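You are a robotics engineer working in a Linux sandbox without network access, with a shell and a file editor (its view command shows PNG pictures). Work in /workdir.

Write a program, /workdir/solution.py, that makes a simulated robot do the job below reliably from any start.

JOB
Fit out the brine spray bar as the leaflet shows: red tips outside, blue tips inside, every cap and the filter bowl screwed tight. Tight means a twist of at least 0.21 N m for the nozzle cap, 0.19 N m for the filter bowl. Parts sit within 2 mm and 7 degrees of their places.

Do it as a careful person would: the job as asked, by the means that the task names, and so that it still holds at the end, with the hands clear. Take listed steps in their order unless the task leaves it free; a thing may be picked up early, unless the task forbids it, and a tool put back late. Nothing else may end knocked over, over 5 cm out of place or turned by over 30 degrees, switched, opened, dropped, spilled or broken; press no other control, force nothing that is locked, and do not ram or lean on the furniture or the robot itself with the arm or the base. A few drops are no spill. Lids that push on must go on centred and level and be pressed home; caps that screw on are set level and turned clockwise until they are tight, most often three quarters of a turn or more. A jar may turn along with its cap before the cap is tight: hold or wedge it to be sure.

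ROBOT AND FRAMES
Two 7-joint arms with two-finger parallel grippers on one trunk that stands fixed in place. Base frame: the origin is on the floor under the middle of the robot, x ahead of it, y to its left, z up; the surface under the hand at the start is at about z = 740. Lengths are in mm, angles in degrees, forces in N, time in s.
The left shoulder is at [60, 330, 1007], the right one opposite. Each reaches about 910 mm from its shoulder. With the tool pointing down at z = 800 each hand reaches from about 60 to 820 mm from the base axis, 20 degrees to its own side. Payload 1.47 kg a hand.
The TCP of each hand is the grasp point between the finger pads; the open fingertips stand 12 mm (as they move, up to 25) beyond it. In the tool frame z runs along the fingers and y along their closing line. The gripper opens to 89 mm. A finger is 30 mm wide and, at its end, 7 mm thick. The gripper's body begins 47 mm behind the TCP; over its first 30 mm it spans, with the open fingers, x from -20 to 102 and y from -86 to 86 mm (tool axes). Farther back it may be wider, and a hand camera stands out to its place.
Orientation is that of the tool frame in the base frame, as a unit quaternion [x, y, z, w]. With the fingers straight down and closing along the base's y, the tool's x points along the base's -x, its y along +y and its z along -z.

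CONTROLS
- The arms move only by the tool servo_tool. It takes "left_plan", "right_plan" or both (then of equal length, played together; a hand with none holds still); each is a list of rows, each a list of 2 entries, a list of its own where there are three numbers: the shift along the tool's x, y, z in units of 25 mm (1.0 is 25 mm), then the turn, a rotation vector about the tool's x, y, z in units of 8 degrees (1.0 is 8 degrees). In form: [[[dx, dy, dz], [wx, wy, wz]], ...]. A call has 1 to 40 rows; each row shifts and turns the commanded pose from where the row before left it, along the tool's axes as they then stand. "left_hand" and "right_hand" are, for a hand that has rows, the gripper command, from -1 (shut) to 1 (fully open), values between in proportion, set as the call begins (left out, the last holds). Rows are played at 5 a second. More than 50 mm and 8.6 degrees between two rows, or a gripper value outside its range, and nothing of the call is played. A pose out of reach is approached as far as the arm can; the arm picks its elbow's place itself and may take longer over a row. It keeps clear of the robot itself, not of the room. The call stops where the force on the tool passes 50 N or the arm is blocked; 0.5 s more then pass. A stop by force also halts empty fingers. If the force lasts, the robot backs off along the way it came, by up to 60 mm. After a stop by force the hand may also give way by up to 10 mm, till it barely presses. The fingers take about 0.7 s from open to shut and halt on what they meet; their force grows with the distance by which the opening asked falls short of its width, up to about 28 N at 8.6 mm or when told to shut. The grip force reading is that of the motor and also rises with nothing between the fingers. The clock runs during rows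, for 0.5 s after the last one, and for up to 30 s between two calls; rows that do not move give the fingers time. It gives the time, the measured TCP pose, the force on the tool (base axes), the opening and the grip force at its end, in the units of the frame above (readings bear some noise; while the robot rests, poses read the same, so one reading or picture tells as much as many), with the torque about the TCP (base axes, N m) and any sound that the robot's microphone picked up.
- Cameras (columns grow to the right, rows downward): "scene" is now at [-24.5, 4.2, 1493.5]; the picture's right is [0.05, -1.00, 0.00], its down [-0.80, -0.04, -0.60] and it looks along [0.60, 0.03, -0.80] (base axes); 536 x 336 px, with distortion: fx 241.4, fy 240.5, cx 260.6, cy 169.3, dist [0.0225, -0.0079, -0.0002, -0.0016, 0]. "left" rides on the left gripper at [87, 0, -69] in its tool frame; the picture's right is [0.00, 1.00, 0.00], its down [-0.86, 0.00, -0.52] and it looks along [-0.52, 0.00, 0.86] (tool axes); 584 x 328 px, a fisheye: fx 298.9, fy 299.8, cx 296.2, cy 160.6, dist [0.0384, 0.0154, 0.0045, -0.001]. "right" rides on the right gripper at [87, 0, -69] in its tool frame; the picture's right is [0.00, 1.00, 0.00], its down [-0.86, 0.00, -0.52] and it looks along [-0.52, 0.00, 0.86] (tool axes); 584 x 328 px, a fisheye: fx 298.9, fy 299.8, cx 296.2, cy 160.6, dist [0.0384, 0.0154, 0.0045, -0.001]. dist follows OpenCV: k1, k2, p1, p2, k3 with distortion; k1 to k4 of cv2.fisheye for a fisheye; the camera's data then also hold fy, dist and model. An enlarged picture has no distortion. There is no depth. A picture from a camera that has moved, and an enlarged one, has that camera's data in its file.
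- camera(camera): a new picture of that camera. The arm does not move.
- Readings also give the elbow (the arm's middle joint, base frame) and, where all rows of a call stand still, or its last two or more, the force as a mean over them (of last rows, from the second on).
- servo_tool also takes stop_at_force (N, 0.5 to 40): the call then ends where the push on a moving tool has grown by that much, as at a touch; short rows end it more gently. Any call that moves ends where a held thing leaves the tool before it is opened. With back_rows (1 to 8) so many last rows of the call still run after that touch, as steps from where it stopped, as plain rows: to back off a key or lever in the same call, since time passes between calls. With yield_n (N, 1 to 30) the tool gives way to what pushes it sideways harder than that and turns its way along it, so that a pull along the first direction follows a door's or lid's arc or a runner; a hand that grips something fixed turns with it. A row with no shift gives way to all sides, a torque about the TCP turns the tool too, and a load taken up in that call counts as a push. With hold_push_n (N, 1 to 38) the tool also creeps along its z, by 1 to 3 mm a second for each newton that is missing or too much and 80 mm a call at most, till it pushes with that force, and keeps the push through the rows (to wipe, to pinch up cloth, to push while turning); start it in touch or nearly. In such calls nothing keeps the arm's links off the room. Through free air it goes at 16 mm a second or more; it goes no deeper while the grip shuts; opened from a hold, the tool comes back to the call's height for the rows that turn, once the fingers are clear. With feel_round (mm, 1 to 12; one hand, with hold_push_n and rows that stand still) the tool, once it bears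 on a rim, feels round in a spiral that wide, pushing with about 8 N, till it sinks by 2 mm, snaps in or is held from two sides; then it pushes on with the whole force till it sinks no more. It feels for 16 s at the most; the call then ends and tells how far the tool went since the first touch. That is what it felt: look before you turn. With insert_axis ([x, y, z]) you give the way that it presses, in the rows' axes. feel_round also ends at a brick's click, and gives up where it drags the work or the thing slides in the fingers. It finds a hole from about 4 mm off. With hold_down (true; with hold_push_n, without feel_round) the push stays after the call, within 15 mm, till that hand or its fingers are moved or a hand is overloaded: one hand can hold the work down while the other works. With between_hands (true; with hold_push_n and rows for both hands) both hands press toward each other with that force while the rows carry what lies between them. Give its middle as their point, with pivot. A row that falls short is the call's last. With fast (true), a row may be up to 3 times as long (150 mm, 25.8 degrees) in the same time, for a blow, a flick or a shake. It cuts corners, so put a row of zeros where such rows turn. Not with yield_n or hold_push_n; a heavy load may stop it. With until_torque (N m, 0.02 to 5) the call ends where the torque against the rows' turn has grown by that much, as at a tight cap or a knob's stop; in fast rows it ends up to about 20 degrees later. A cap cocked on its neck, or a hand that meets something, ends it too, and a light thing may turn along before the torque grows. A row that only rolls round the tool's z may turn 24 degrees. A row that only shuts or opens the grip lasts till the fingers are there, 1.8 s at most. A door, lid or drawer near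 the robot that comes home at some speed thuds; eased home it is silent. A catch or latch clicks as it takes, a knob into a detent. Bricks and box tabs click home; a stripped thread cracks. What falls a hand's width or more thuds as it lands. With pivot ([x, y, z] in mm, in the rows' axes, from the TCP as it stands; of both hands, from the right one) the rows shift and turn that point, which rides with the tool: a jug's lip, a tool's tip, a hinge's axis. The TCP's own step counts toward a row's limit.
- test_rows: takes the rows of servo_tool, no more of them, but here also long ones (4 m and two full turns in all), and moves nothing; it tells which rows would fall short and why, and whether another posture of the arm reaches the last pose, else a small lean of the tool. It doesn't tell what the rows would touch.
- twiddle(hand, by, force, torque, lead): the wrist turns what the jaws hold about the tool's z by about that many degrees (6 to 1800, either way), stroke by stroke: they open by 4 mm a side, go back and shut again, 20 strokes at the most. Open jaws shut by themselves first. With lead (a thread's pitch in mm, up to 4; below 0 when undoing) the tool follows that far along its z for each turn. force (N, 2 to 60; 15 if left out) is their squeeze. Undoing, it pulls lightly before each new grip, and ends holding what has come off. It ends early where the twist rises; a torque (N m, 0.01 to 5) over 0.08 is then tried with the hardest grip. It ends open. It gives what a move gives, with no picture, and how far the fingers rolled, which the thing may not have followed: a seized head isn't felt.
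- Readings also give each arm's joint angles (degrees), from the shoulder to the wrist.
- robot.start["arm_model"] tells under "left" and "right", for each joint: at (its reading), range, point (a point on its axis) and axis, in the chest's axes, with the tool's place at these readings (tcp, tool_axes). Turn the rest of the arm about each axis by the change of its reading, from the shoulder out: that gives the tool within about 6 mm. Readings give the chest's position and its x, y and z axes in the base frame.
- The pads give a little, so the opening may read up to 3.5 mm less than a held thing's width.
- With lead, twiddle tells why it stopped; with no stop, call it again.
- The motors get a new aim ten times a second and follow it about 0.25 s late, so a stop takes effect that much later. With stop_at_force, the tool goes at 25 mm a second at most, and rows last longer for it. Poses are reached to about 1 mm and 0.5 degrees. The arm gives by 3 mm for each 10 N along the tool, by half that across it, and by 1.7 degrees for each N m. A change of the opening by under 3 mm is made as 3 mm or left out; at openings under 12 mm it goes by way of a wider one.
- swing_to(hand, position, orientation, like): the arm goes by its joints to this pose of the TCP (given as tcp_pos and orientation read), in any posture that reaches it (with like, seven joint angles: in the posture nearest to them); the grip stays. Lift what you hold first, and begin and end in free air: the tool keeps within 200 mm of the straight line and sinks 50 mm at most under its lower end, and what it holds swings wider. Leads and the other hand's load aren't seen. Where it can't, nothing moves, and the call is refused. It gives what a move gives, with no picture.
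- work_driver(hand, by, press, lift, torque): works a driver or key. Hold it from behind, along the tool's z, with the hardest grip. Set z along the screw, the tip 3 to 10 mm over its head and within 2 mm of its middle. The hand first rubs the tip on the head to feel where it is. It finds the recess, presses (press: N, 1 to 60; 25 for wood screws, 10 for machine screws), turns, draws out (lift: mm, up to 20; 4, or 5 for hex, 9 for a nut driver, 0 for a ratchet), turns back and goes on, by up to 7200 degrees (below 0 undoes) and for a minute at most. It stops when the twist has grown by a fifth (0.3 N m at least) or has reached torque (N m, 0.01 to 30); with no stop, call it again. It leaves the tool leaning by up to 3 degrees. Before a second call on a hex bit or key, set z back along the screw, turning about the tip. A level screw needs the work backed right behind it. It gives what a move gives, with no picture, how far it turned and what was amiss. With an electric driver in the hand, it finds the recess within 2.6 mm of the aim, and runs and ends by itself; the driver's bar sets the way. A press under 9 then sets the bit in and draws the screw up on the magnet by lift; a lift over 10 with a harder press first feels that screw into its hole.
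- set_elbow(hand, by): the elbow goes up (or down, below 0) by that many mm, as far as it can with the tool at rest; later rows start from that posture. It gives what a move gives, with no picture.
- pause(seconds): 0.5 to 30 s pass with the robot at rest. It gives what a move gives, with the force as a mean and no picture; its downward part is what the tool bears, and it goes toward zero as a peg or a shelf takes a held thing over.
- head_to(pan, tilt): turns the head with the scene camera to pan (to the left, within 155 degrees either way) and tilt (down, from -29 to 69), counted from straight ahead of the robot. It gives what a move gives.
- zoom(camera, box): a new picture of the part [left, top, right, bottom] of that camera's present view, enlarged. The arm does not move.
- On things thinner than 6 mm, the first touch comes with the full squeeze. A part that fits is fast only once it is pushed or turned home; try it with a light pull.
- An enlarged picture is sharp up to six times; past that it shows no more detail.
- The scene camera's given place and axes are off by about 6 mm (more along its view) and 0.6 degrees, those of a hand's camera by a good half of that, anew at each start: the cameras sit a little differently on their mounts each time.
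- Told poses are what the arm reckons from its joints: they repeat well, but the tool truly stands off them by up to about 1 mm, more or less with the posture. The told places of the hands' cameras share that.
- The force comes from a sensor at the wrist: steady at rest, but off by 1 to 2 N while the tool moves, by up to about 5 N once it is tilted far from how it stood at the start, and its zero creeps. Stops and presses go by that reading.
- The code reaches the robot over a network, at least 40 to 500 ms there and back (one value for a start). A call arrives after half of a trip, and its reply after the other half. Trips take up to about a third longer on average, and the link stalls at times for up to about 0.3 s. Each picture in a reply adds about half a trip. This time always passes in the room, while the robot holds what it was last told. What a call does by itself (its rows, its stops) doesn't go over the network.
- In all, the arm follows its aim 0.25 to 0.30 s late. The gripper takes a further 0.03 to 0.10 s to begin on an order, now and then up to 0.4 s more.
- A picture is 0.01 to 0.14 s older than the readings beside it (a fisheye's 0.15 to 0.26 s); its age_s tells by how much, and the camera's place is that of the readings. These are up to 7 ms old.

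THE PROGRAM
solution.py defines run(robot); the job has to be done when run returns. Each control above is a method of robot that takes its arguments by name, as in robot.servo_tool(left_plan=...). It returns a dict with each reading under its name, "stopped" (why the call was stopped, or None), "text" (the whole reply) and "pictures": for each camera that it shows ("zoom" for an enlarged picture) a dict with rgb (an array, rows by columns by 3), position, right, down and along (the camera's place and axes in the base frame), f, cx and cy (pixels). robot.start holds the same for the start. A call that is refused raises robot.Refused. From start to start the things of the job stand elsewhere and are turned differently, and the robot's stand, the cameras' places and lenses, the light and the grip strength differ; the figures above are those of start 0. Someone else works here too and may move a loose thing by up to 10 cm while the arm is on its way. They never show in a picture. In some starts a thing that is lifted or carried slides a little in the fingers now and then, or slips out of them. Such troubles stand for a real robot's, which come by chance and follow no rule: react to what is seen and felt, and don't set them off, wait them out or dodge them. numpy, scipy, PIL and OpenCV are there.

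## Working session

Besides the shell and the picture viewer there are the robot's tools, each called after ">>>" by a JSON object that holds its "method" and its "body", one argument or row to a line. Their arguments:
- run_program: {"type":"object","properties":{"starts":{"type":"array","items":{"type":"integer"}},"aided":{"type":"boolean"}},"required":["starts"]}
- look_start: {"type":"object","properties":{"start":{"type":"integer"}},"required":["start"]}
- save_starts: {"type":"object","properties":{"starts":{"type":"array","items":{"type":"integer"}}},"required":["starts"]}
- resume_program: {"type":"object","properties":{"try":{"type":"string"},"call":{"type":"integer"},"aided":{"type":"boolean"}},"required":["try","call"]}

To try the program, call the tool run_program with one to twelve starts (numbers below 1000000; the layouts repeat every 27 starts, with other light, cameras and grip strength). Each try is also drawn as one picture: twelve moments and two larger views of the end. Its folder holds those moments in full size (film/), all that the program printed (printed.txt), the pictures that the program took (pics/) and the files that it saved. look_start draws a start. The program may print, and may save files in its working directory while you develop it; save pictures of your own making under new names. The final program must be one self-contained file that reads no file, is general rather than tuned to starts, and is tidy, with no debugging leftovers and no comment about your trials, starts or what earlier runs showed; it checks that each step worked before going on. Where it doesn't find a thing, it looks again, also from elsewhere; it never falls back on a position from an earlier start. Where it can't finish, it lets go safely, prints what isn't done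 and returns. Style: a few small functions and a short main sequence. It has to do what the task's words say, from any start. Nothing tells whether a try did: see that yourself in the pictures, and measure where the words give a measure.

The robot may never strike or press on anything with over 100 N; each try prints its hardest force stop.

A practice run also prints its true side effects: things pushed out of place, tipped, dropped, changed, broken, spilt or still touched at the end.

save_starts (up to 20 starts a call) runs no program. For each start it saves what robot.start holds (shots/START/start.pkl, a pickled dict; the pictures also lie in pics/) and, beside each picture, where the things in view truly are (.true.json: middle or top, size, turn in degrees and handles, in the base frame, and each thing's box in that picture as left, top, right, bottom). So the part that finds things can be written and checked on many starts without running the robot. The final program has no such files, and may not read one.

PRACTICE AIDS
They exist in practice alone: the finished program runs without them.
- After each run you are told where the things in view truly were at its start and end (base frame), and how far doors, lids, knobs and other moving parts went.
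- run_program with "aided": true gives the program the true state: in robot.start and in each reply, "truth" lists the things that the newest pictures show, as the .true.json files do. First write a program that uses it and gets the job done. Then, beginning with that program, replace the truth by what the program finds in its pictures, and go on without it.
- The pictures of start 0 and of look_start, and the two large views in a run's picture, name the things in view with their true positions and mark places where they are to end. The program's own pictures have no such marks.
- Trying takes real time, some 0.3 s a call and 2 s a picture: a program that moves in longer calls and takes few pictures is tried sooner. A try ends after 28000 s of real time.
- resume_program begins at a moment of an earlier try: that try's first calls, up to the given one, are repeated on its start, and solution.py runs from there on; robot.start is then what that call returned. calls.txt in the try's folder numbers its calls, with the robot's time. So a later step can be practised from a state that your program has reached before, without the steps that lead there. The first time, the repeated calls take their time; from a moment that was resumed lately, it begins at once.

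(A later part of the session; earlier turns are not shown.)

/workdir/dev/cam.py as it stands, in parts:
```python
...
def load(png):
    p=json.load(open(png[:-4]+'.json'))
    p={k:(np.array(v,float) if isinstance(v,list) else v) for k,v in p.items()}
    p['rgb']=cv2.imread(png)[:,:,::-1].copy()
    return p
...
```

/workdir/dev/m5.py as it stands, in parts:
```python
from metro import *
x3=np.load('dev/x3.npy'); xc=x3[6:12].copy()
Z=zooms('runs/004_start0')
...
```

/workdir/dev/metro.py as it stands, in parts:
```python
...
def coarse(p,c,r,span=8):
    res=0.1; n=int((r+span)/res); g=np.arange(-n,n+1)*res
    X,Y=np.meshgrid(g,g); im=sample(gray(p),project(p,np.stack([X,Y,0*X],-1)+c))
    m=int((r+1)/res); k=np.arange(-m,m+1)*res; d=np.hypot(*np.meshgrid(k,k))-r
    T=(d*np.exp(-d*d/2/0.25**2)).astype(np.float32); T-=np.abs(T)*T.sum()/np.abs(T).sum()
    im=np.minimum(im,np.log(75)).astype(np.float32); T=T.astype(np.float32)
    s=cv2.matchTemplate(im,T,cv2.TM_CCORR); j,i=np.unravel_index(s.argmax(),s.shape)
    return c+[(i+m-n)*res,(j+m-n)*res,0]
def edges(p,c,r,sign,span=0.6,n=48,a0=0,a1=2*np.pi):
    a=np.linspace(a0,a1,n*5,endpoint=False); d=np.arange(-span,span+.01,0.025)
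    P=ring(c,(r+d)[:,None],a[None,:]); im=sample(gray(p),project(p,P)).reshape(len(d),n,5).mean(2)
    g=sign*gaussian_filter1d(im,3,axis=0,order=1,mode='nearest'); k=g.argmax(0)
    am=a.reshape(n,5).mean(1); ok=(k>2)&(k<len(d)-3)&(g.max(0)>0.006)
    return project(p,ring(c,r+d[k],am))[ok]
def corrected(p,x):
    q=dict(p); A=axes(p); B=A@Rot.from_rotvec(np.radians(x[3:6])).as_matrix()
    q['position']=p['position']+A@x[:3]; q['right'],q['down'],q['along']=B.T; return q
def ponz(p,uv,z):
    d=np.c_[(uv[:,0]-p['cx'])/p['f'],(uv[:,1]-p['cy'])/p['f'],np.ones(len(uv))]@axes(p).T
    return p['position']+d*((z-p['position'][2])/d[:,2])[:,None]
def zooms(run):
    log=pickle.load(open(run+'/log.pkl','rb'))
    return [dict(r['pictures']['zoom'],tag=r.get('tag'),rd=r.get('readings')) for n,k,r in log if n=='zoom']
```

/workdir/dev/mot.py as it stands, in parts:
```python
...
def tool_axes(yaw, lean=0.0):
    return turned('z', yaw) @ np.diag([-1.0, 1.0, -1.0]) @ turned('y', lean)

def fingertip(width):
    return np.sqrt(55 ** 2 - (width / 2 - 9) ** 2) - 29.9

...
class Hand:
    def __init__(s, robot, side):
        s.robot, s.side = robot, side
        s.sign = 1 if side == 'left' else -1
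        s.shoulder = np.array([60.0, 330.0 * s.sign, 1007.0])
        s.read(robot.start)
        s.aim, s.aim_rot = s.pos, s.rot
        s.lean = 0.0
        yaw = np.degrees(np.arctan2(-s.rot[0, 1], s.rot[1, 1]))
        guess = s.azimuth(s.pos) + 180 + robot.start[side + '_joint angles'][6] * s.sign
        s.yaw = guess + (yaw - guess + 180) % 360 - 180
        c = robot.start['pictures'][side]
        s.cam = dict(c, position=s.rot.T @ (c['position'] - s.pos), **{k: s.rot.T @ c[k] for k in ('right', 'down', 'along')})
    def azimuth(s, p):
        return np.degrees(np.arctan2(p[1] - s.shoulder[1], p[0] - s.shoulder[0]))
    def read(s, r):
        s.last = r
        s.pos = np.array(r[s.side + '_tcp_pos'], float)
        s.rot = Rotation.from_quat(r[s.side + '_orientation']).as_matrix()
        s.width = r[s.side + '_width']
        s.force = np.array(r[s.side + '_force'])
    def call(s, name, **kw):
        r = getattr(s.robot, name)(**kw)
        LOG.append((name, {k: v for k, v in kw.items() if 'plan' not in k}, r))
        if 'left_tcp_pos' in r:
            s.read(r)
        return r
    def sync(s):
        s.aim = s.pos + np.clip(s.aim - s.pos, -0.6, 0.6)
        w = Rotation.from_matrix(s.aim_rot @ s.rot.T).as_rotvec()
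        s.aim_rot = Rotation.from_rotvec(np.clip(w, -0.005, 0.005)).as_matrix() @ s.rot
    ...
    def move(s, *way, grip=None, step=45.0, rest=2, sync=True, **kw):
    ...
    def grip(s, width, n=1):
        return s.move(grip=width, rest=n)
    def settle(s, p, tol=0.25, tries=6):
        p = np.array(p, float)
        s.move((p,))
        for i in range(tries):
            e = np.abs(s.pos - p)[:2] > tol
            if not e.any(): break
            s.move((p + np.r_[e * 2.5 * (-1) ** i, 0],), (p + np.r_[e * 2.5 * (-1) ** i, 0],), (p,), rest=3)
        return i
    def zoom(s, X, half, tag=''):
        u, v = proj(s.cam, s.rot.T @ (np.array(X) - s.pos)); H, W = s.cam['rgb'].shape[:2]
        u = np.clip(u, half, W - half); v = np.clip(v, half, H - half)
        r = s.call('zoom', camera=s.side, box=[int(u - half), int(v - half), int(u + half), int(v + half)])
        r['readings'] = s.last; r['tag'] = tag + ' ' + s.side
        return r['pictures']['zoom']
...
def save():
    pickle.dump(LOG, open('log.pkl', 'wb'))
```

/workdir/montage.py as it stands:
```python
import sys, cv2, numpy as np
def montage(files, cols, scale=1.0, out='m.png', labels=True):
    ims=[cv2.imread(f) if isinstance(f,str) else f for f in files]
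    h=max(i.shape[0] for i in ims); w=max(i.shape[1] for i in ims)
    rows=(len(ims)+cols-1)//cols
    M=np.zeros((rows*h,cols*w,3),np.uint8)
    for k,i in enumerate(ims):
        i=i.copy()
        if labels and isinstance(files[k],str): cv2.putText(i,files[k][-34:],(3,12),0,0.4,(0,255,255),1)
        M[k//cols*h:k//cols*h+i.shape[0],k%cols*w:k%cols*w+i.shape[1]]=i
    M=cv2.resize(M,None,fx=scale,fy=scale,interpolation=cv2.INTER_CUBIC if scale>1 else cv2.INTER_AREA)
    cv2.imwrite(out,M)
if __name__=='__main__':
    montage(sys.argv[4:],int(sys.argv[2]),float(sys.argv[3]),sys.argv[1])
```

```bash
cd /workdir && cat > dev/m7.py <<'E'
from metro import *
x3=np.load('dev/x3.npy')[6:].reshape(8,6)
TX=np.array([0,-.856,-.517]);TY=np.array([1.,0,0]);TZ=np.array([0,-.517,.856])
def cor(p,i,g):
    x=x3[i].copy(); x[:3]+=g[0]*TX+g[1]*TY+g[2]*TZ
    if len(g)>3: x[3:]+=g[3:6]
    return corrected(p,x)
out=[]
for k,s in enumerate((0,7,11,5)):
    Z=zooms(f'runs/008_start{s}')
    for j,h in enumerate(('left','right')):
        i=2*k+j; L=[p for p in Z if p['tag'].endswith(h)]
        c0=np.array(L[0]['rd'][h+'_tcp_pos']); c0[2]=818
        obs=[]
        for p in L:
            q=cor(p,i,(2,0,-1)); c=coarse(q,c0,8.08,6); uv=edges(q,c,8.08,1,0.6); obs.append((p,uv))
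        def res(x,free):
            g=x[4:]
            return np.concatenate([np.linalg.norm(ponz(cor(p,i,g),uv,x[2])[:,:2]-x[:2],axis=1)-x[3] for p,uv in obs]+[[(x[2]-818)*3]])
        for n in (3,6):
            r=least_squares(res,np.r_[c0,8.08,np.zeros(n)],args=(n,),loss='soft_l1',f_scale=.15)
            print(s,h,n,r.x.round(2),'mad',np.median(np.abs(r.fun)).round(3))
E
python3 dev/m7.py
```

```text
0 left 3 [620.24  27.49 818.     8.    -2.83  -1.09   3.54] mad 1.361
0 left 6 [ 6.235e+02  2.478e+01  8.180e+02  8.420e+00 -4.600e-01 -2.100e-01
 -1.226e+01  2.980e+00  6.000e-01  1.127e+01] mad 0.507
0 right 3 [ 607.69 -117.26  818.      9.19    4.21   -1.9    -4.74] mad 1.953
0 right 6 [ 607.57 -116.71  818.      9.39   12.35  -23.86   -2.47   -2.86    8.02
    1.06] mad 0.896
7 left 3 [615.63 -24.84 818.     7.74  -5.46   1.06   6.27] mad 1.1
7 left 6 [ 6.166e+02 -2.463e+01  8.180e+02  7.920e+00 -8.990e+00  1.510e+00
 -1.380e+00  2.910e+00 -3.600e-01  4.530e+00] mad 0.777
7 right 3 [ 610.44 -169.94  818.      8.54    1.17    2.47   -5.69] mad 0.736
7 right 6 [ 6.1037e+02 -1.6996e+02  8.1800e+02  8.5600e+00  1.3800e+00 -2.6800e+00
 -6.5700e+00  6.0000e-02  1.7400e+00  9.2000e-01] mad 0.56
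11 left 3 [ 5.6945e+02  7.8830e+01  8.1800e+02  9.2200e+00 -1.4900e+00 -3.2400e+00
  4.7000e-01] mad 1.815
11 left 6 [ 5.688e+02  7.415e+01  8.180e+02  8.780e+00 -4.220e+00  4.430e+00
  1.690e+00  1.000e-01 -8.100e-01  1.193e+01] mad 1.354
11 right 3 [ 5.6185e+02 -6.9250e+01  8.1800e+02  8.8300e+00 -1.0000e-01  1.5300e+00
 -4.8000e-01] mad 1.519
11 right 6 [ 5.6263e+02 -7.0640e+01  8.1800e+02  8.1200e+00 -2.9000e-01 -4.6000e+00
  3.1700e+00 -1.0900e+00  3.2500e+00  9.0100e+00] mad 0.586
5 left 3 [ 6.6435e+02  3.0040e+01  8.1800e+02  8.3900e+00  7.0000e-02  1.9900e+00
 -7.2000e-01] mad 1.018
5 left 6 [664.58  28.7  818.     8.27  -7.39  11.86  -1.7    2.47  -3.81   2.57] mad 1.03
5 right 3 [ 6.6132e+02 -1.2137e+02  8.1800e+02  7.9700e+00 -4.6000e+00 -1.0000e-02
  3.8600e+00] mad 1.442
5 right 6 [ 6.5857e+02 -1.2014e+02  8.1800e+02  8.4600e+00  4.1000e+00 -2.6150e+01
 -8.0000e-02 -1.9000e+00  9.7400e+00  1.0300e+00] mad 0.634
```

```bash
cd /workdir && sed -i "s/np.array(L\[0\]/np.array(L[1]/; s/^from metro import \*/from metro import *\nnp.set_printoptions(suppress=True,linewidth=200)/" dev/m7.py && echo "np.set_printoptions(suppress=True,linewidth=200)" >> dev/metro.py && python3 dev/m7.py
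```

```text
0 left 3 [599.01  24.72 818.     8.1    2.92  -0.04  -0.65] mad 0.145
0 left 6 [599.02  24.72 818.     8.1    2.97   0.28  -0.61  -0.02  -0.13  -0.14] mad 0.135
0 right 3 [ 598.7  -135.87  818.      8.15    4.07    0.2    -1.63] mad 0.177
0 right 6 [ 598.69 -135.89  818.      8.16    3.92    0.64   -2.23    0.22   -0.04    0.97] mad 0.139
7 left 3 [600.16 -25.57 818.     8.09   1.47  -0.24  -0.27] mad 0.176
7 left 6 [600.16 -25.57 818.     8.1    1.84  -0.17   0.05  -0.19  -0.04  -0.17] mad 0.166
7 right 3 [ 600.96 -185.22  818.      8.12    1.49   -0.05   -0.79] mad 0.166
7 right 6 [ 600.98 -185.21  818.      8.1     0.79    0.37   -1.14    0.28   -0.16   -0.05] mad 0.138
11 left 3 [549.62  75.01 818.     8.01   1.46   0.35  -0.97] mad 0.166
11 left 6 [549.62  75.02 818.     8.02   1.78   1.22  -0.74  -0.16  -0.29   0.41] mad 0.134
11 right 3 [550.66 -83.9  818.     8.1    2.11   0.91  -0.74] mad 0.145
11 right 6 [550.67 -83.9  818.     8.1    2.14   1.11  -0.72  -0.02  -0.05   0.14] mad 0.133
5 left 3 [649.76  24.23 818.     8.15   3.77   0.1   -1.5 ] mad 0.145
5 left 6 [649.76  24.23 818.     8.17   3.95  -0.13  -1.6   -0.04   0.19   0.87] mad 0.138
5 right 3 [ 649.38 -135.25  818.      8.05    2.88    0.17   -0.67] mad 0.098
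5 right 6 [ 649.37 -135.27  818.      8.04    2.77   -0.19   -0.74    0.04    0.18    0.41] mad 0.099
```

```bash
cd /workdir && cat > dev/e7.py <<'E'
import sys
OUT=open('out.txt','w')
def print(*a):
    OUT.write(' '.join(str(x) for x in a)+'\n'); OUT.flush()
def brief(h,tag):
    r=h.last; s=h.side
    print(tag,r['time_s'],r[s+'_tcp_pos'],'F',r[s+'_force'],'T',r[s+'_torque'],'w',r[s+'_width'],'gf',r[s+'_grip_force'],(r['stopped'] or '')[:60],r.get('sound',''))
def pick(h,xy,zt,w,yaw,tag):
    P=np.array([*xy,zt+fingertip(w)])
    h.move(([*h.aim[:2],920],),([*xy,920],yaw),grip=w+14)
    h.move((P+[0,0,35]+tool_axes(yaw)@[-60,0,0],),rest=3); h.zoom([*xy,zt],60,tag+' top')
    h.move((P+[0,0,35],),(P,),step=25); h.settle(P); h.zoom([*xy,zt],60,tag+' open')
    h.grip(w-4,4); brief(h,tag+' closed'); h.zoom([*xy,zt],60,tag+' closed')
    h.move((P+[0,0,20],),step=10,rest=0); h.move(([*xy,920],)); brief(h,tag+' lifted')
    return P[2]-740
def run(robot):
    L,R=Hand(robot,'left'),Hand(robot,'right')
    R.move(([300,-480,1000],R.yaw))
    N=np.array([599.01,24.72,818]); h=L; az=h.azimuth(N)
    Z=np.array([0,0,1.])
    # strainer
    up=pick(h,(515,-2),762,15,az+60,'strainer')
    h.move(([*N[:2],920],az+60),(N+Z*(up+4),)); h.settle(N+Z*(up+4)); h.zoom(N+Z*15,70,'strainer over')
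    for dx,dy in ((0,0),(0,1.2),(0,2.2),(0,0)):
        D=np.array([dx,dy,0]); h.settle(N+D+Z*(up+4))
        h.move((N+D+Z*(fingertip(15)+1),),step=2,stop_at_force=3); brief(h,f'strainer in {dx} {dy}')
        h.zoom(N+Z*10,70,'strainer in')
    h.grip(24,4); h.move((N+Z*60,),step=15); h.zoom(N,50,'strainer done')
    # tip
    up=pick(h,(420,6),748,11.5,az+60,'tip')
    h.move(([*N[:2],920],az+60),(N+Z*(up+4),)); h.settle(N+Z*(up+4)); h.zoom(N+Z*15,70,'tip over')
    for dx,dy in ((0,0),(0,0.7),(0,1.4),(0,-0.7),(0.7,0),(-0.7,0),(1.4,0),(-1.4,0),(0,0)):
        D=np.array([dx,dy,0]); h.settle(N+D+Z*(up+3))
        h.move((N+D+Z*(up-7),),step=1,stop_at_force=3); brief(h,f'tip in {dx} {dy} {h.pos[2]-up-818:.1f}')
    h.zoom(N+Z*10,70,'tip in')
    h.grip(22,4); h.move((N+Z*60,),step=15); h.zoom(N,50,'tip done')
    # cap
    up=pick(h,(412,195),744,32,az+60,'cap')
    h.move(([*N[:2],920],az+60),(N+Z*(up+20),)); h.settle(N+Z*(up+20)); h.zoom(N+Z*15,80,'cap over')
    h.move((N+Z*(up-15),),step=1.5,stop_at_force=3); brief(h,f'cap on {h.pos[2]-up-818:.1f}')
    h.zoom(N+Z*5,70,'cap on')
    save()
E
cat dev/mot.py dev/e7.py > solution.py
```

```text
(no output)
```

>>> {"method": "run_program", "body": {
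  "starts": [0],
  "aided": true
}}

```text
start 0: the program ran to its end; ended at 201 s after 122 calls; force stops 0; side effects: sb nut0 is still touched; picture: runs/009_start0/film.png
truly, at the start (base frame, mm): tip strainer middle [635.0, 181.0, 754.0], turned 34.0 degrees; red spray tip middle [379.0, 20.0, 749.0], turned 159.0 degrees; tip strainer middle [662.0, 4.0, 754.0], turned -173.0 degrees; blue spray tip middle [468.0, -294.0, 749.0], turned -24.0 degrees; tip strainer middle [580.0, -23.0, 754.0], turned -102.0 degrees; blue spray tip middle [420.0, 6.0, 749.0], turned -18.0 degrees; tip strainer middle [515.0, -2.0, 754.0], turned -176.0 degrees; red spray tip middle [373.0, -152.0, 749.0], turned 180.0 degrees; filter screen middle [680.0, -55.0, 770.0], turned 82.0 degrees; nozzle cap middle [412.0, 195.0, 748.0], turned -174.0 degrees; nozzle cap middle [582.0, 281.0, 748.0], turned -59.0 degrees; nozzle cap middle [646.0, -205.0, 748.0], turned 155.0 degrees; nozzle cap middle [396.0, -202.0, 748.0], turned 135.0 degrees; filter bowl middle [486.0, 343.0, 765.0], turned -37.0 degrees; strainer block middle [490.0, 120.0, 749.0], turned -90.0 degrees
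truly, at the end (base frame, mm): tip strainer middle [635.0, 181.0, 754.0], turned 34.0 degrees; red spray tip middle [379.0, 20.0, 749.0], turned 159.0 degrees; tip strainer middle [662.0, 4.0, 754.0], turned -173.0 degrees; blue spray tip middle [468.0, -294.0, 749.0], turned -24.0 degrees; tip strainer middle [580.0, -23.0, 754.0], turned -102.0 degrees; blue spray tip middle [410.0, 78.0, 749.0], turned -18.0 degrees; tip strainer middle [600.0, 25.0, 802.0], turned 177.0 degrees; red spray tip middle [373.0, -152.0, 749.0], turned 180.0 degrees; filter screen middle [680.0, -55.0, 770.0], turned 82.0 degrees; nozzle cap middle [600.0, 25.0, 819.0], turned -174.0 degrees; nozzle cap middle [582.0, 281.0, 748.0], turned -59.0 degrees; nozzle cap middle [646.0, -205.0, 748.0], turned 155.0 degrees; nozzle cap middle [396.0, -202.0, 748.0], turned 135.0 degrees; filter bowl middle [486.0, 343.0, 765.0], turned -37.0 degrees; strainer block middle [490.0, 120.0, 749.0], turned -90.0 degrees; leaflet middle [863.0, 18.0, 873.0], turned -77.0 degrees
```

```bash
cd /workdir && cat > dev/show.py <<'E'
import sys,glob,pickle,cv2,numpy as np
sys.path.insert(0,'.')
from montage import montage
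run=sorted(glob.glob('runs/'+sys.argv[1]+'*'))[-1]
log=pickle.load(open(run+'/log.pkl','rb')); ims=[]
pat=sys.argv[4] if len(sys.argv)>4 else ''
for n,k,r in log:
    if n=='zoom' and pat in r.get('tag',''):
        im=(255*(r['pictures']['zoom']['rgb'][:,:,::-1]/255)**.7).astype(np.uint8).copy(); cv2.putText(im,r.get('tag',''),(5,30),0,1,(255,255,255),2); ims.append(im)
montage(ims,int(sys.argv[2]),float(sys.argv[3]),'v/a.png')
E
cat runs/009*/out.txt; python3 dev/show.py 009 7 0.47
```

```text
strainer closed 14.2 [514.8, -1.9, 787.5] F [-0.1, -0.1, -0.1] T [0.01, -0.02, 0.0] w 14.8 gf 16.1  
strainer lifted 17.0 [514.8, -1.5, 920.2] F [0.2, -0.2, 0.0] T [0.02, 0.03, -0.01] w 14.8 gf 16.7  
strainer in 0 0 41.7 [599.1, 24.7, 844.6] F [0.1, -0.1, 0.2] T [0.01, 0.02, 0.0] w 14.8 gf 15.7  
strainer in 0 1.2 48.6 [599.2, 25.6, 844.7] F [0.4, -0.4, 0.0] T [-0.01, -0.01, 0.0] w 14.8 gf 16.1  
strainer in 0 2.2 53.6 [599.0, 26.0, 845.1] F [0.2, -1.0, 0.7] T [-0.08, -0.06, 0.01] w 14.8 gf 15.6 stopped in row 15 (left hand): the force on the tool changed 
strainer in 0 0 64.1 [599.3, 24.5, 844.8] F [-0.1, 0.3, 0.2] T [-0.05, -0.01, 0.0] w 14.8 gf 15.7  
tip closed 76.8 [420.2, 6.0, 773.0] F [-0.2, 0.4, 0.1] T [-0.07, -0.03, 0.0] w 7.3 gf 0.1  
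tip lifted 79.6 [420.1, 6.6, 920.1] F [0.2, 0.3, 0.0] T [-0.04, 0.03, 0.0] w 7.3 gf 0.1  
tip in 0 0 -6.8 104.2 [599.3, 24.3, 844.2] F [0.2, 0.3, -0.3] T [-0.04, 0.02, 0.0] w 7.3 gf 0.0  
tip in 0 0.7 -7.0 108.7 [598.9, 24.8, 844.0] F [-0.2, 0.3, 0.0] T [-0.04, -0.03, 0.0] w 7.3 gf 0.1  
tip in 0 1.4 -7.0 114.8 [599.1, 26.1, 844.0] F [0.1, 0.3, 0.1] T [-0.05, 0.01, 0.0] w 7.3 gf 0.1  
tip in 0 -0.7 -7.0 119.1 [599.4, 23.8, 844.0] F [0.2, 0.4, 0.0] T [-0.06, 0.03, 0.0] w 7.3 gf 0.1  
tip in 0.7 0 -6.5 134.5 [600.2, 24.0, 844.5] F [0.1, 0.3, 0.0] T [-0.04, 0.01, 0.0] w 7.3 gf 0.2  
tip in -0.7 0 -7.0 140.6 [598.5, 24.2, 844.0] F [0.0, 0.1, 0.2] T [-0.02, 0.0, 0.0] w 7.3 gf 0.0  
tip in 1.4 0 -6.7 146.8 [600.7, 24.4, 844.3] F [0.0, 0.3, 0.3] T [-0.05, 0.0, 0.0] w 7.3 gf 0.0  
tip in -1.4 0 -7.1 160.3 [598.2, 24.7, 843.9] F [0.2, 0.4, 0.2] T [-0.06, 0.02, 0.0] w 7.3 gf 0.1  
tip in 0 0 -6.8 172.0 [599.5, 24.5, 844.2] F [0.0, 0.2, -0.3] T [-0.03, 0.0, -0.01] w 7.3 gf 0.0  
cap closed 187.1 [412.3, 194.7, 768.9] F [0.2, 0.5, -0.1] T [-0.08, 0.03, 0.0] w 32.0 gf 18.5  
cap lifted 189.9 [411.7, 195.5, 920.2] F [0.2, 0.4, -0.2] T [-0.06, 0.04, 0.0] w 32.0 gf 18.7  
cap on -7.1 200.6 [599.3, 24.5, 839.6] F [0.7, 0.2, -0.2] T [-0.01, 0.03, -0.01] w 32.0 gf 16.5 stopped in row 21 (left hand): the force on the tool changed 
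```

View /workdir/v/a.png

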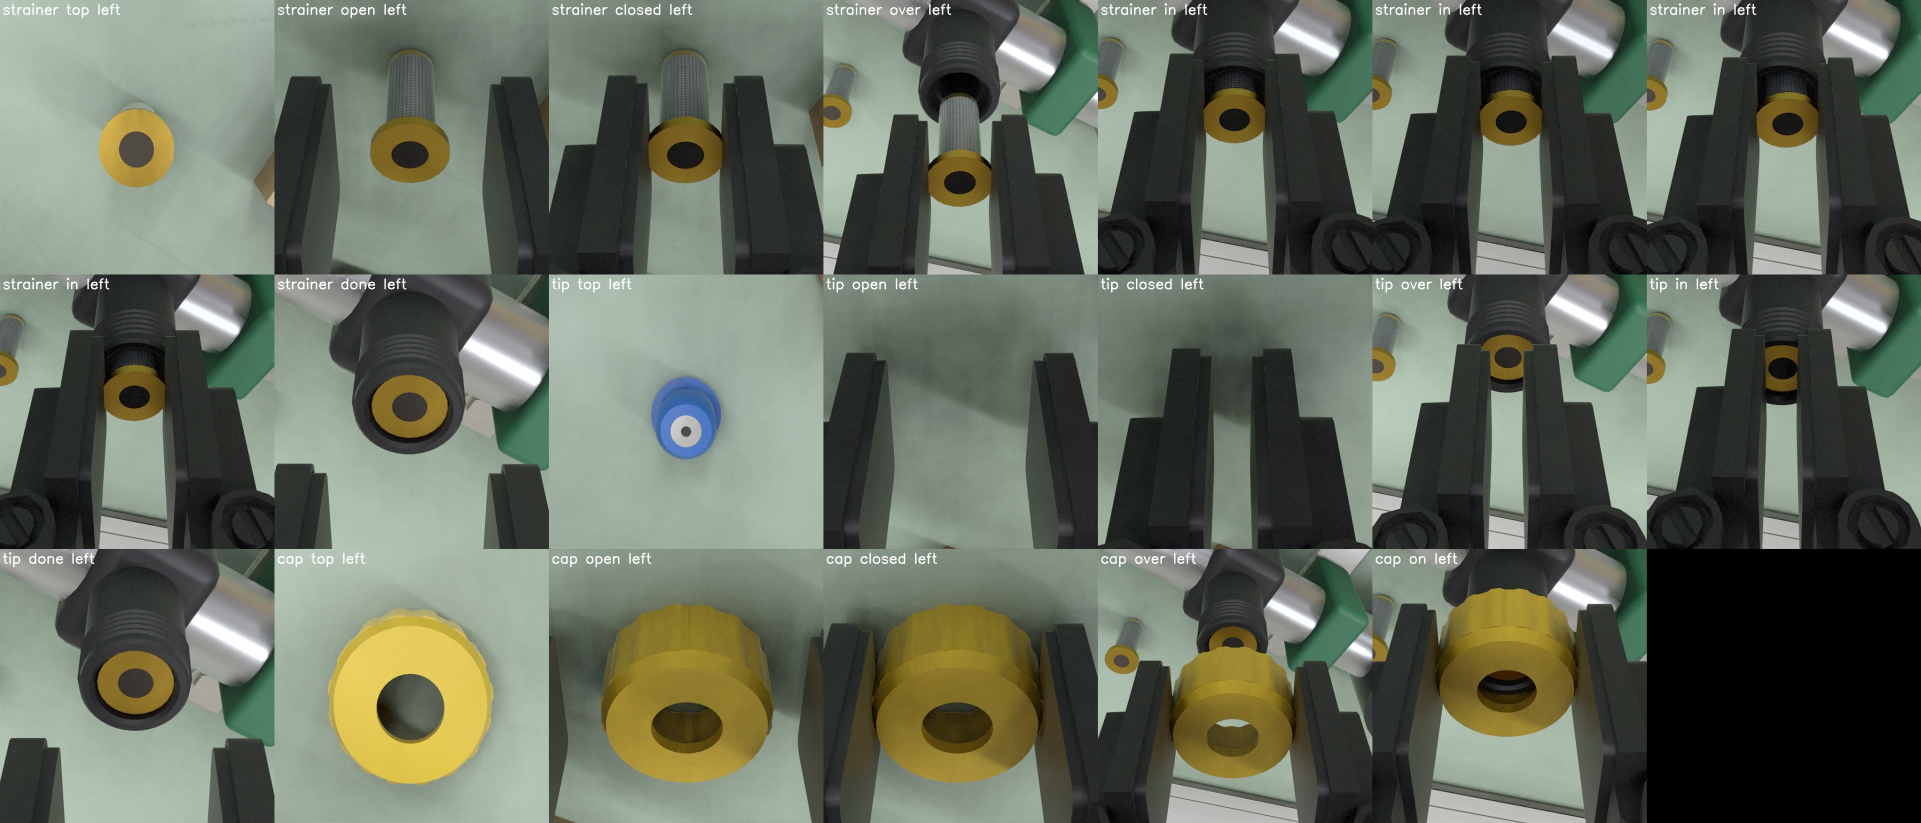

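```bash
cd /workdir && grep -n "" runs/009_start0/calls.txt | sed -n '28,50p' | cut -c1-150; sed -i "s/c = robot.start\['pictures'\]\[side\]/c = robot.camera(camera=side)['pictures'][side]/" dev/mot.py; sed -n '1,/^def run/p' dev/e7.py | head -n -1 > dev/exp.py
```

```text
28:28 43.1 s servo_tool
29:29 44.9 s servo_tool
30:30 48.6 s servo_tool
31:31 48.7 s zoom
32:32 50.0 s servo_tool
33:33 53.6 s servo_tool
34:34 53.6 s zoom
35:35 54.9 s servo_tool
36:36 56.8 s servo_tool
37:37 58.6 s servo_tool
38:38 60.5 s servo_tool
39:39 64.1 s servo_tool
40:40 64.2 s zoom
41:41 65.9 s servo_tool
42:42 67.5 s servo_tool
43:43 67.6 s zoom
44:44 69.7 s servo_tool
45:45 71.6 s servo_tool
46:46 71.7 s zoom
47:47 73.7 s servo_tool
48:48 75.0 s servo_tool
49:49 75.1 s zoom
50:50 76.8 s servo_tool
```

```bash
cd /workdir && cat > dev/e8.py <<'E'
def run(robot):
    L,R=Hand(robot,'left'),Hand(robot,'right')
    N=np.array([599.01,24.72,818]); h=L; az=h.azimuth(N)
    Z=np.array([0,0,1.])
    h.move(([410,60,920],az+60),grip=26); h.move(([410,60,830],)); h.zoom([410,60,750],120,'moved')
    up=pick(h,(409.6,78),748,11.5,az+60,'tip')
    h.move(([*N[:2],920],az+60),(N+Z*(up+4),)); h.settle(N+Z*(up+4)); h.zoom(N+Z*15,70,'tip over')
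    for dx,dy in ((0,0),(0,1),(0,-1),(0,2),(1,0),(-1,0),(2,0),(-2,0),(0,0)):
        D=tool_axes(h.yaw)@[dx,dy,0]; h.move((N+D+Z*(up+5),),rest=3)
        h.move((N+D+Z*(up-7),),step=1,stop_at_force=3); brief(h,f'tip in {dx} {dy} {h.pos[2]-up-818:.1f} {(h.rot.T@(h.pos-N)).round(1)}')
    h.zoom(N+Z*10,70,'tip in')
    h.grip(22,4); h.move((N+Z*60,),step=15); h.zoom(N,50,'tip done')
    up=pick(h,(412,195),744,32,az+60,'cap')
    h.move(([*N[:2],920],az+180),(N+Z*(up+20),)); h.settle(N+Z*(up+20)); h.zoom(N+Z*15,80,'cap over')
    h.move((N+Z*(up-15),),step=1.5,stop_at_force=3); brief(h,f'cap on {h.pos[2]-up-818:.1f}')
    h.zoom(N+Z*5,70,'cap on')
    for i in range(3):
        r=h.call('twiddle',hand='left',by=720,lead=1.5,torque=0.3); brief(h,'tw'); print([l for l in r['text'].split('\n') if not l.startswith(('left','right','chest','head'))],list(r))
        h.zoom(N+Z*5,70,'tw')
    save()
E
cat dev/mot.py dev/exp.py dev/e8.py > solution.py
```

```text
(no output)
```

>>> {"method": "resume_program", "body": {
  "try": "009_start0",
  "call": 49,
  "aided": true
}}

```text
start 0: the program ran to its end; ended at 254 s after 69 calls; force stops 0; side effects: none; picture: runs/010_start0/film.png
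truly, at the start (base frame, mm): tip strainer middle [635.0, 181.0, 754.0], turned 34.0 degrees; red spray tip middle [379.0, 20.0, 749.0], turned 159.0 degrees; tip strainer middle [662.0, 4.0, 754.0], turned -173.0 degrees; blue spray tip middle [468.0, -294.0, 749.0], turned -24.0 degrees; tip strainer middle [580.0, -23.0, 754.0], turned -102.0 degrees; blue spray tip middle [420.0, 6.0, 749.0], turned -18.0 degrees; tip strainer middle [515.0, -2.0, 754.0], turned -176.0 degrees; red spray tip middle [373.0, -152.0, 749.0], turned 180.0 degrees; filter screen middle [680.0, -55.0, 770.0], turned 82.0 degrees; nozzle cap middle [412.0, 195.0, 748.0], turned -174.0 degrees; nozzle cap middle [582.0, 281.0, 748.0], turned -59.0 degrees; nozzle cap middle [646.0, -205.0, 748.0], turned 155.0 degrees; nozzle cap middle [396.0, -202.0, 748.0], turned 135.0 degrees; filter bowl middle [486.0, 343.0, 765.0], turned -37.0 degrees; strainer block middle [490.0, 120.0, 749.0], turned -90.0 degrees
truly, at the end (base frame, mm): red spray tip middle [379.0, 20.0, 749.0], turned 159.0 degrees; tip strainer middle [662.0, 4.0, 754.0], turned -173.0 degrees; blue spray tip middle [468.0, -294.0, 749.0], turned -24.0 degrees; tip strainer middle [580.0, -23.0, 754.0], turned -102.0 degrees; blue spray tip middle [600.0, 25.0, 825.0], turned -20.0 degrees; red spray tip middle [373.0, -152.0, 749.0], turned 180.0 degrees; filter screen middle [680.0, -55.0, 770.0], turned 82.0 degrees; nozzle cap middle [600.0, 25.0, 814.0], turned 132.0 degrees; nozzle cap middle [582.0, 281.0, 748.0], turned -59.0 degrees; nozzle cap middle [646.0, -205.0, 748.0], turned 155.0 degrees; nozzle cap middle [396.0, -202.0, 748.0], turned 135.0 degrees; filter bowl middle [486.0, 343.0, 765.0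], turned -37.0 degrees; strainer block middle [490.0, 120.0, 749.0], turned -90.0 degrees; leaflet middle [863.0, 18.0, 873.0], turned -77.0 degrees
```

```bash
cd /workdir && cat runs/010*/out.txt; python3 dev/show.py 010 7 0.47
```

```text
tip closed 87.5 [409.6, 78.0, 772.5] F [-0.1, 0.2, 0.0] T [-0.04, -0.02, 0.0] w 12.0 gf 17.7  
tip lifted 90.3 [409.5, 78.4, 919.4] F [0.1, 0.4, 0.1] T [-0.06, 0.01, 0.0] w 12.0 gf 17.8  
tip in 0 0 -2.9 [ -0.1  -0.3 -30.1] 102.1 [599.2, 24.6, 848.1] F [0.2, 0.4, 0.5] T [-0.07, 0.04, 0.0] w 12.0 gf 18.0 stopped in row 11 (left hand): the force on the tool changed 
tip in 0 1 -3.0 [ -0.1   0.3 -30. ] 106.8 [598.9, 25.1, 848.0] F [-0.3, 0.3, 0.4] T [-0.05, -0.02, 0.0] w 12.0 gf 18.4 stopped in row 13 (left hand): the force on the tool changed 
tip in 0 -1 -2.3 [ -0.1  -1.  -30.7] 111.1 [599.5, 24.0, 848.7] F [-0.3, 0.1, -0.2] T [0.01, -0.02, -0.01] w 12.0 gf 17.8 stopped in row 11 (left hand): the force on the tool changed 
tip in 0 2 -0.9 [  0.2   1.8 -32.1] 115.2 [597.8, 26.3, 850.1] F [0.0, 0.0, 0.5] T [-0.02, -0.03, 0.0] w 12.0 gf 17.8 stopped in row 10 (left hand): the force on the tool changed 
tip in 1 0 -3.4 [  0.5  -0.3 -29.6] 119.8 [598.6, 24.3, 847.6] F [1.1, 0.6, 0.7] T [-0.06, 0.01, 0.0] w 12.0 gf 18.2 stopped in row 13 (left hand): the force on the tool changed 
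tip in -1 0 -3.3 [ -0.6  -0.5 -29.7] 124.1 [599.7, 24.7, 847.7] F [0.3, 0.4, 0.5] T [-0.09, 0.02, 0.0] w 12.0 gf 18.1 stopped in row 11 (left hand): the force on the tool changed 
tip in 2 0 -0.8 [  1.7  -0.2 -32.2] 128.2 [597.5, 23.8, 850.2] F [0.5, -0.1, 0.1] T [-0.02, -0.01, 0.01] w 12.0 gf 17.9 stopped in row 10 (left hand): the force on the tool changed 
tip in -2 0 -0.7 [ -2.2  -0.5 -32.3] 132.2 [601.1, 25.5, 850.3] F [0.2, 0.4, 0.5] T [-0.06, 0.0, 0.0] w 12.0 gf 18.5 stopped in row 10 (left hand): the force on the tool changed 
tip in 0 0 -3.3 [  0.1  -0.4 -29.7] 136.7 [599.0, 24.4, 847.7] F [0.4, 0.2, 0.7] T [-0.03, 0.02, 0.0] w 12.0 gf 18.2 stopped in row 12 (left hand): the force on the tool changed 
cap closed 160.8 [412.1, 194.3, 768.9] F [0.2, 0.4, -0.1] T [-0.06, 0.04, 0.0] w 32.0 gf 18.5  
cap lifted 163.9 [411.7, 195.3, 920.4] F [0.1, 0.5, -0.4] T [-0.07, 0.02, 0.0] w 32.0 gf 19.0  
cap on -6.9 174.5 [599.7, 24.9, 839.8] F [2.8, -0.6, -1.4] T [-0.09, -0.01, 0.03] w 32.0 gf 16.8 stopped in row 20 (left hand): the force on the tool changed 
tw 216.5 [599.7, 24.7, 836.3] F [0.1, 0.3, 0.0] T [-0.04, 0.01, 0.0] w 48.1 gf 0.0  
['time_s: 216.5', 'fingers rolled: 720.0', 'strokes: 5'] ['stopped', 'text', 'time_s', 'left_tcp_pos', 'left_orientation', 'left_force', 'left_mean force', 'left_torque', 'left_width', 'left_grip_force', 'left_joint angles', 'left_elbow', 'right_tcp_pos', 'right_orientation', 'right_force', 'right_mean force', 'right_torque', 'right_width', 'right_grip_force', 'right_joint angles', 'right_elbow', 'chest position', 'chest axes', 'head pan, tilt', 'fingers rolled', 'strokes', 'truth', 'pictures']
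tw 241.9 [599.9, 24.8, 835.7] F [0.6, 0.1, -0.3] T [-0.02, 0.09, 0.0] w 48.1 gf 0.1 the twist at the wrist rose to the torque asked for 
['time_s: 241.9', 'fingers rolled: 131.0', 'strokes: 3', 'stopped: the twist at the wrist rose to the torque asked for'] ['stopped', 'text', 'time_s', 'left_tcp_pos', 'left_orientation', 'left_force', 'left_mean force', 'left_torque', 'left_width', 'left_grip_force', 'left_joint angles', 'left_elbow', 'right_tcp_pos', 'right_orientation', 'right_force', 'right_mean force', 'right_torque', 'right_width', 'right_grip_force', 'right_joint angles', 'right_elbow', 'chest position', 'chest axes', 'head pan, tilt', 'fingers rolled', 'strokes', 'truth', 'pictures']
tw 254.2 [599.8, 24.7, 835.7] F [0.3, 0.1, -0.1] T [-0.02, 0.04, 0.0] w 48.1 gf 0.2 the twist at the wrist rose to the torque asked for 
['time_s: 254.2', 'fingers rolled: 1.0', 'strokes: 2', 'stopped: the twist at the wrist rose to the torque asked for'] ['stopped', 'text', 'time_s', 'left_tcp_pos', 'left_orientation', 'left_force', 'left_mean force', 'left_torque', 'left_width', 'left_grip_force', 'left_joint angles', 'left_elbow', 'right_tcp_pos', 'right_orientation', 'right_force', 'right_mean force', 'right_torque', 'right_width', 'right_grip_force', 'right_joint angles', 'right_elbow', 'chest position', 'chest axes', 'head pan, tilt', 'fingers rolled', 'strokes', 'truth', 'pictures']
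```

View /workdir/v/a.png

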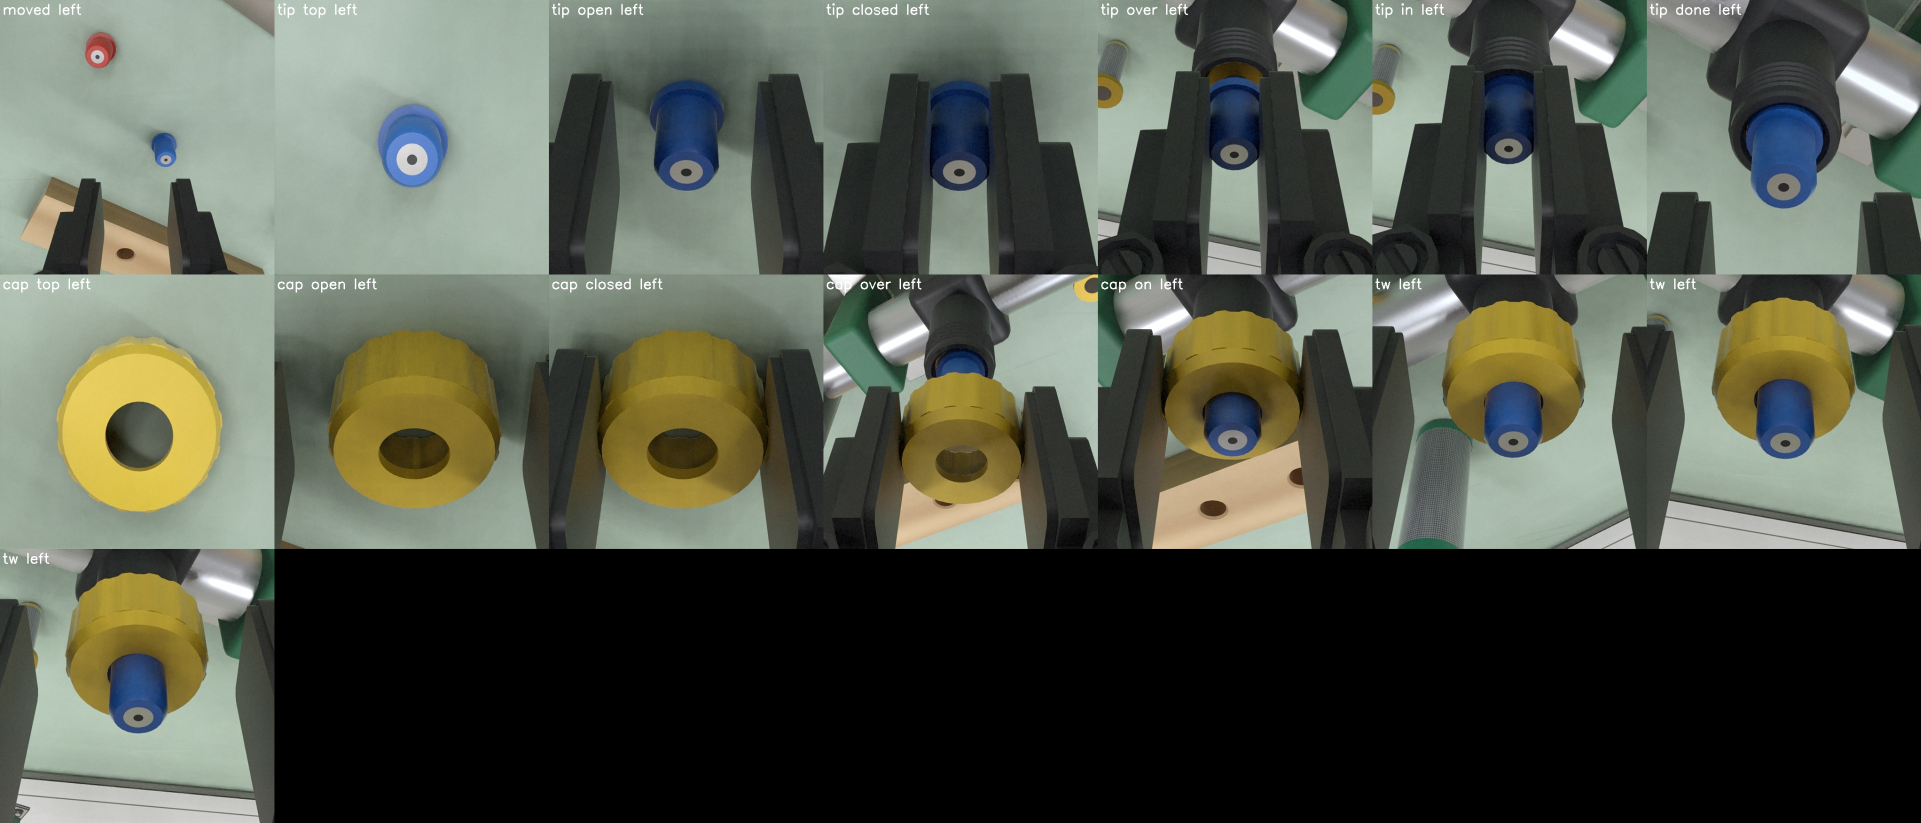

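```bash
cd /workdir && cat > dev/e9.py <<'E'
def txt(r): return [l for l in r['text'].split('\n') if not l.startswith(('left','right','chest','head','time'))]
def resync(h):
    yaw = np.degrees(np.arctan2(-h.rot[0, 1], h.rot[1, 1])); guess = h.azimuth(h.pos) + 180 + h.last[h.side + '_joint angles'][6] * h.sign
    h.yaw = guess + (yaw - guess + 180) % 360 - 180; h.sync()
def proof(h,w):
    h.grip(0,3); brief(h,'grip')
    y0=h.yaw
    for k in range(3):
        r=h.move((h.aim,h.yaw-3),rest=3); brief(h,'turn 3'); print(np.degrees(np.arctan2(-h.rot[0, 1], h.rot[1, 1]))%360,txt(r))
        if abs(r[h.side+'_torque'][2])>.35: break
    h.grip(w,3)
def run(robot):
    L,R=Hand(robot,'left'),Hand(robot,'right'); Z=np.array([0,0,1.])
    proof(L,48)
    L.move((L.aim+Z*90,),([400,400,950],L.azimuth([400,400])+60))
    h=R; N=np.array([598.8,119.1,802])
    h.move(([600,-200,920],h.azimuth([600,-200])+70))
    up=pick(h,(680,-55),782,25,h.azimuth([680,-55])+70,'screen')
    h.move(([620,0,900],),(N+Z*(up+25),h.azimuth(N)+70),(N+Z*(up+6),)); brief(h,'over'); h.zoom(N+Z*15,90,'screen over')
    h.move((N+Z*(up-30),),step=2,stop_at_force=3); brief(h,f'screen in {h.pos[2]-up-740:.1f}'); h.zoom(N+Z*15,90,'screen in')
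    h.grip(40,3); h.move((h.pos+Z*35,),step=15); h.zoom(N+Z*15,90,'screen done')
    h.move(([550,0,920],),([300,-480,1000],h.azimuth([300,-480])+60))
    h=L; B=np.array([486,343,765.])
    h.move((B+Z*150,323,0),grip=89); h.zoom(B,100,'bowl')
    G=B+Z*8+np.array([np.cos(np.radians(-37)),np.sin(np.radians(-37)),0])*12
    h.move((G+Z*90,323,55)); brief(h,'lean'); print(h.last['left_joint angles'],h.off); h.zoom(B,120,'bowl lean')
    h.move((G+Z*20,),step=20); h.move((G,),step=3,stop_at_force=5); brief(h,'down'); h.zoom(B,140,'bowl open')
    h.grip(0,4); brief(h,'closed'); h.zoom(B,140,'bowl closed')
    h.move((G+Z*20,),step=10,rest=0); h.move((G+Z*90,),(G+Z*90,323,-39)); brief(h,'turned'); print(h.last['left_joint angles'],h.off); h.zoom(h.pos,150,'bowl turned')
    h.move((G+Z*35,),step=20); h.move((G,),step=2,stop_at_force=3); brief(h,'set'); h.zoom(h.pos,150,'bowl set')
    r=h.grip(75,4); h.move((h.pos+Z*80,),step=20); h.move((h.aim+Z*30,323,0)); r=h.call('camera',camera='left')
    t=[t for t in r['truth'] if 'bowl' in t['name']][0]; print(t)
    N=np.array([599.0,119.7,802])
    up=pick(h,t['centre'][:2],744,54,280,'bowl up')
    h.move(([*N[:2],930],h.azimuth(N)+270),(N+Z*(up+10),),step=25); h.settle(N+Z*(up+10)); h.zoom(N+Z*30,140,'bowl over')
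    h.move((N+Z*(up-15),),step=1.5,stop_at_force=3); brief(h,f'bowl on {h.pos[2]-up-740:.1f}')
    for i in range(3):
        r=h.call('twiddle',hand='left',by=720,lead=2,torque=0.3); resync(h); brief(h,'tw'); print(txt(r))
        h.zoom(N+Z*25,140,'tw')
        if r['stopped']: break
    proof(h,70)
    h.move((h.aim+Z*90,)); h.zoom(N+Z*25,100,'end')
    save()
E
cat dev/mot.py dev/exp.py dev/e9.py > solution.py; tail -2 runs/010*/calls.txt
```

```text
117 254.2 s twiddle
118 254.3 s zoom
```

>>> {"method": "resume_program", "body": {
  "try": "010_start0",
  "call": 118,
  "aided": true
}}

```text
start 0: the program ran to its end; ended at 450 s after 71 calls; force stops 0; side effects: none; picture: runs/011_start0/film.png
truly, at the start (base frame, mm): tip strainer middle [635.0, 181.0, 754.0], turned 34.0 degrees; red spray tip middle [379.0, 20.0, 749.0], turned 159.0 degrees; tip strainer middle [662.0, 4.0, 754.0], turned -173.0 degrees; blue spray tip middle [468.0, -294.0, 749.0], turned -24.0 degrees; tip strainer middle [580.0, -23.0, 754.0], turned -102.0 degrees; blue spray tip middle [420.0, 6.0, 749.0], turned -18.0 degrees; tip strainer middle [515.0, -2.0, 754.0], turned -176.0 degrees; red spray tip middle [373.0, -152.0, 749.0], turned 180.0 degrees; filter screen middle [680.0, -55.0, 770.0], turned 82.0 degrees; nozzle cap middle [412.0, 195.0, 748.0], turned -174.0 degrees; nozzle cap middle [582.0, 281.0, 748.0], turned -59.0 degrees; nozzle cap middle [646.0, -205.0, 748.0], turned 155.0 degrees; nozzle cap middle [396.0, -202.0, 748.0], turned 135.0 degrees; filter bowl middle [486.0, 343.0, 765.0], turned -37.0 degrees; strainer block middle [490.0, 120.0, 749.0], turned -90.0 degrees
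truly, at the end (base frame, mm): tip strainer middle [600.0, 236.0, 746.0], turned 177.0 degrees; red spray tip middle [379.0, 20.0, 749.0], turned 159.0 degrees; blue spray tip middle [468.0, -294.0, 749.0], turned -24.0 degrees; red spray tip middle [373.0, -152.0, 749.0], turned 180.0 degrees; filter screen middle [704.0, 171.0, 753.0], turned -18.0 degrees; nozzle cap middle [600.0, 25.0, 814.0], turned 128.0 degrees; nozzle cap middle [582.0, 281.0, 748.0], turned -59.0 degrees; nozzle cap middle [646.0, -205.0, 748.0], turned 155.0 degrees; nozzle cap middle [396.0, -202.0, 748.0], turned 135.0 degrees; filter bowl middle [600.0, 120.0, 826.0], turned -171.0 degrees; strainer block middle [490.0, 120.0, 749.0], turned -90.0 degrees; leaflet middle [863.0, 18.0, 873.0], turned -77.0 degrees
```

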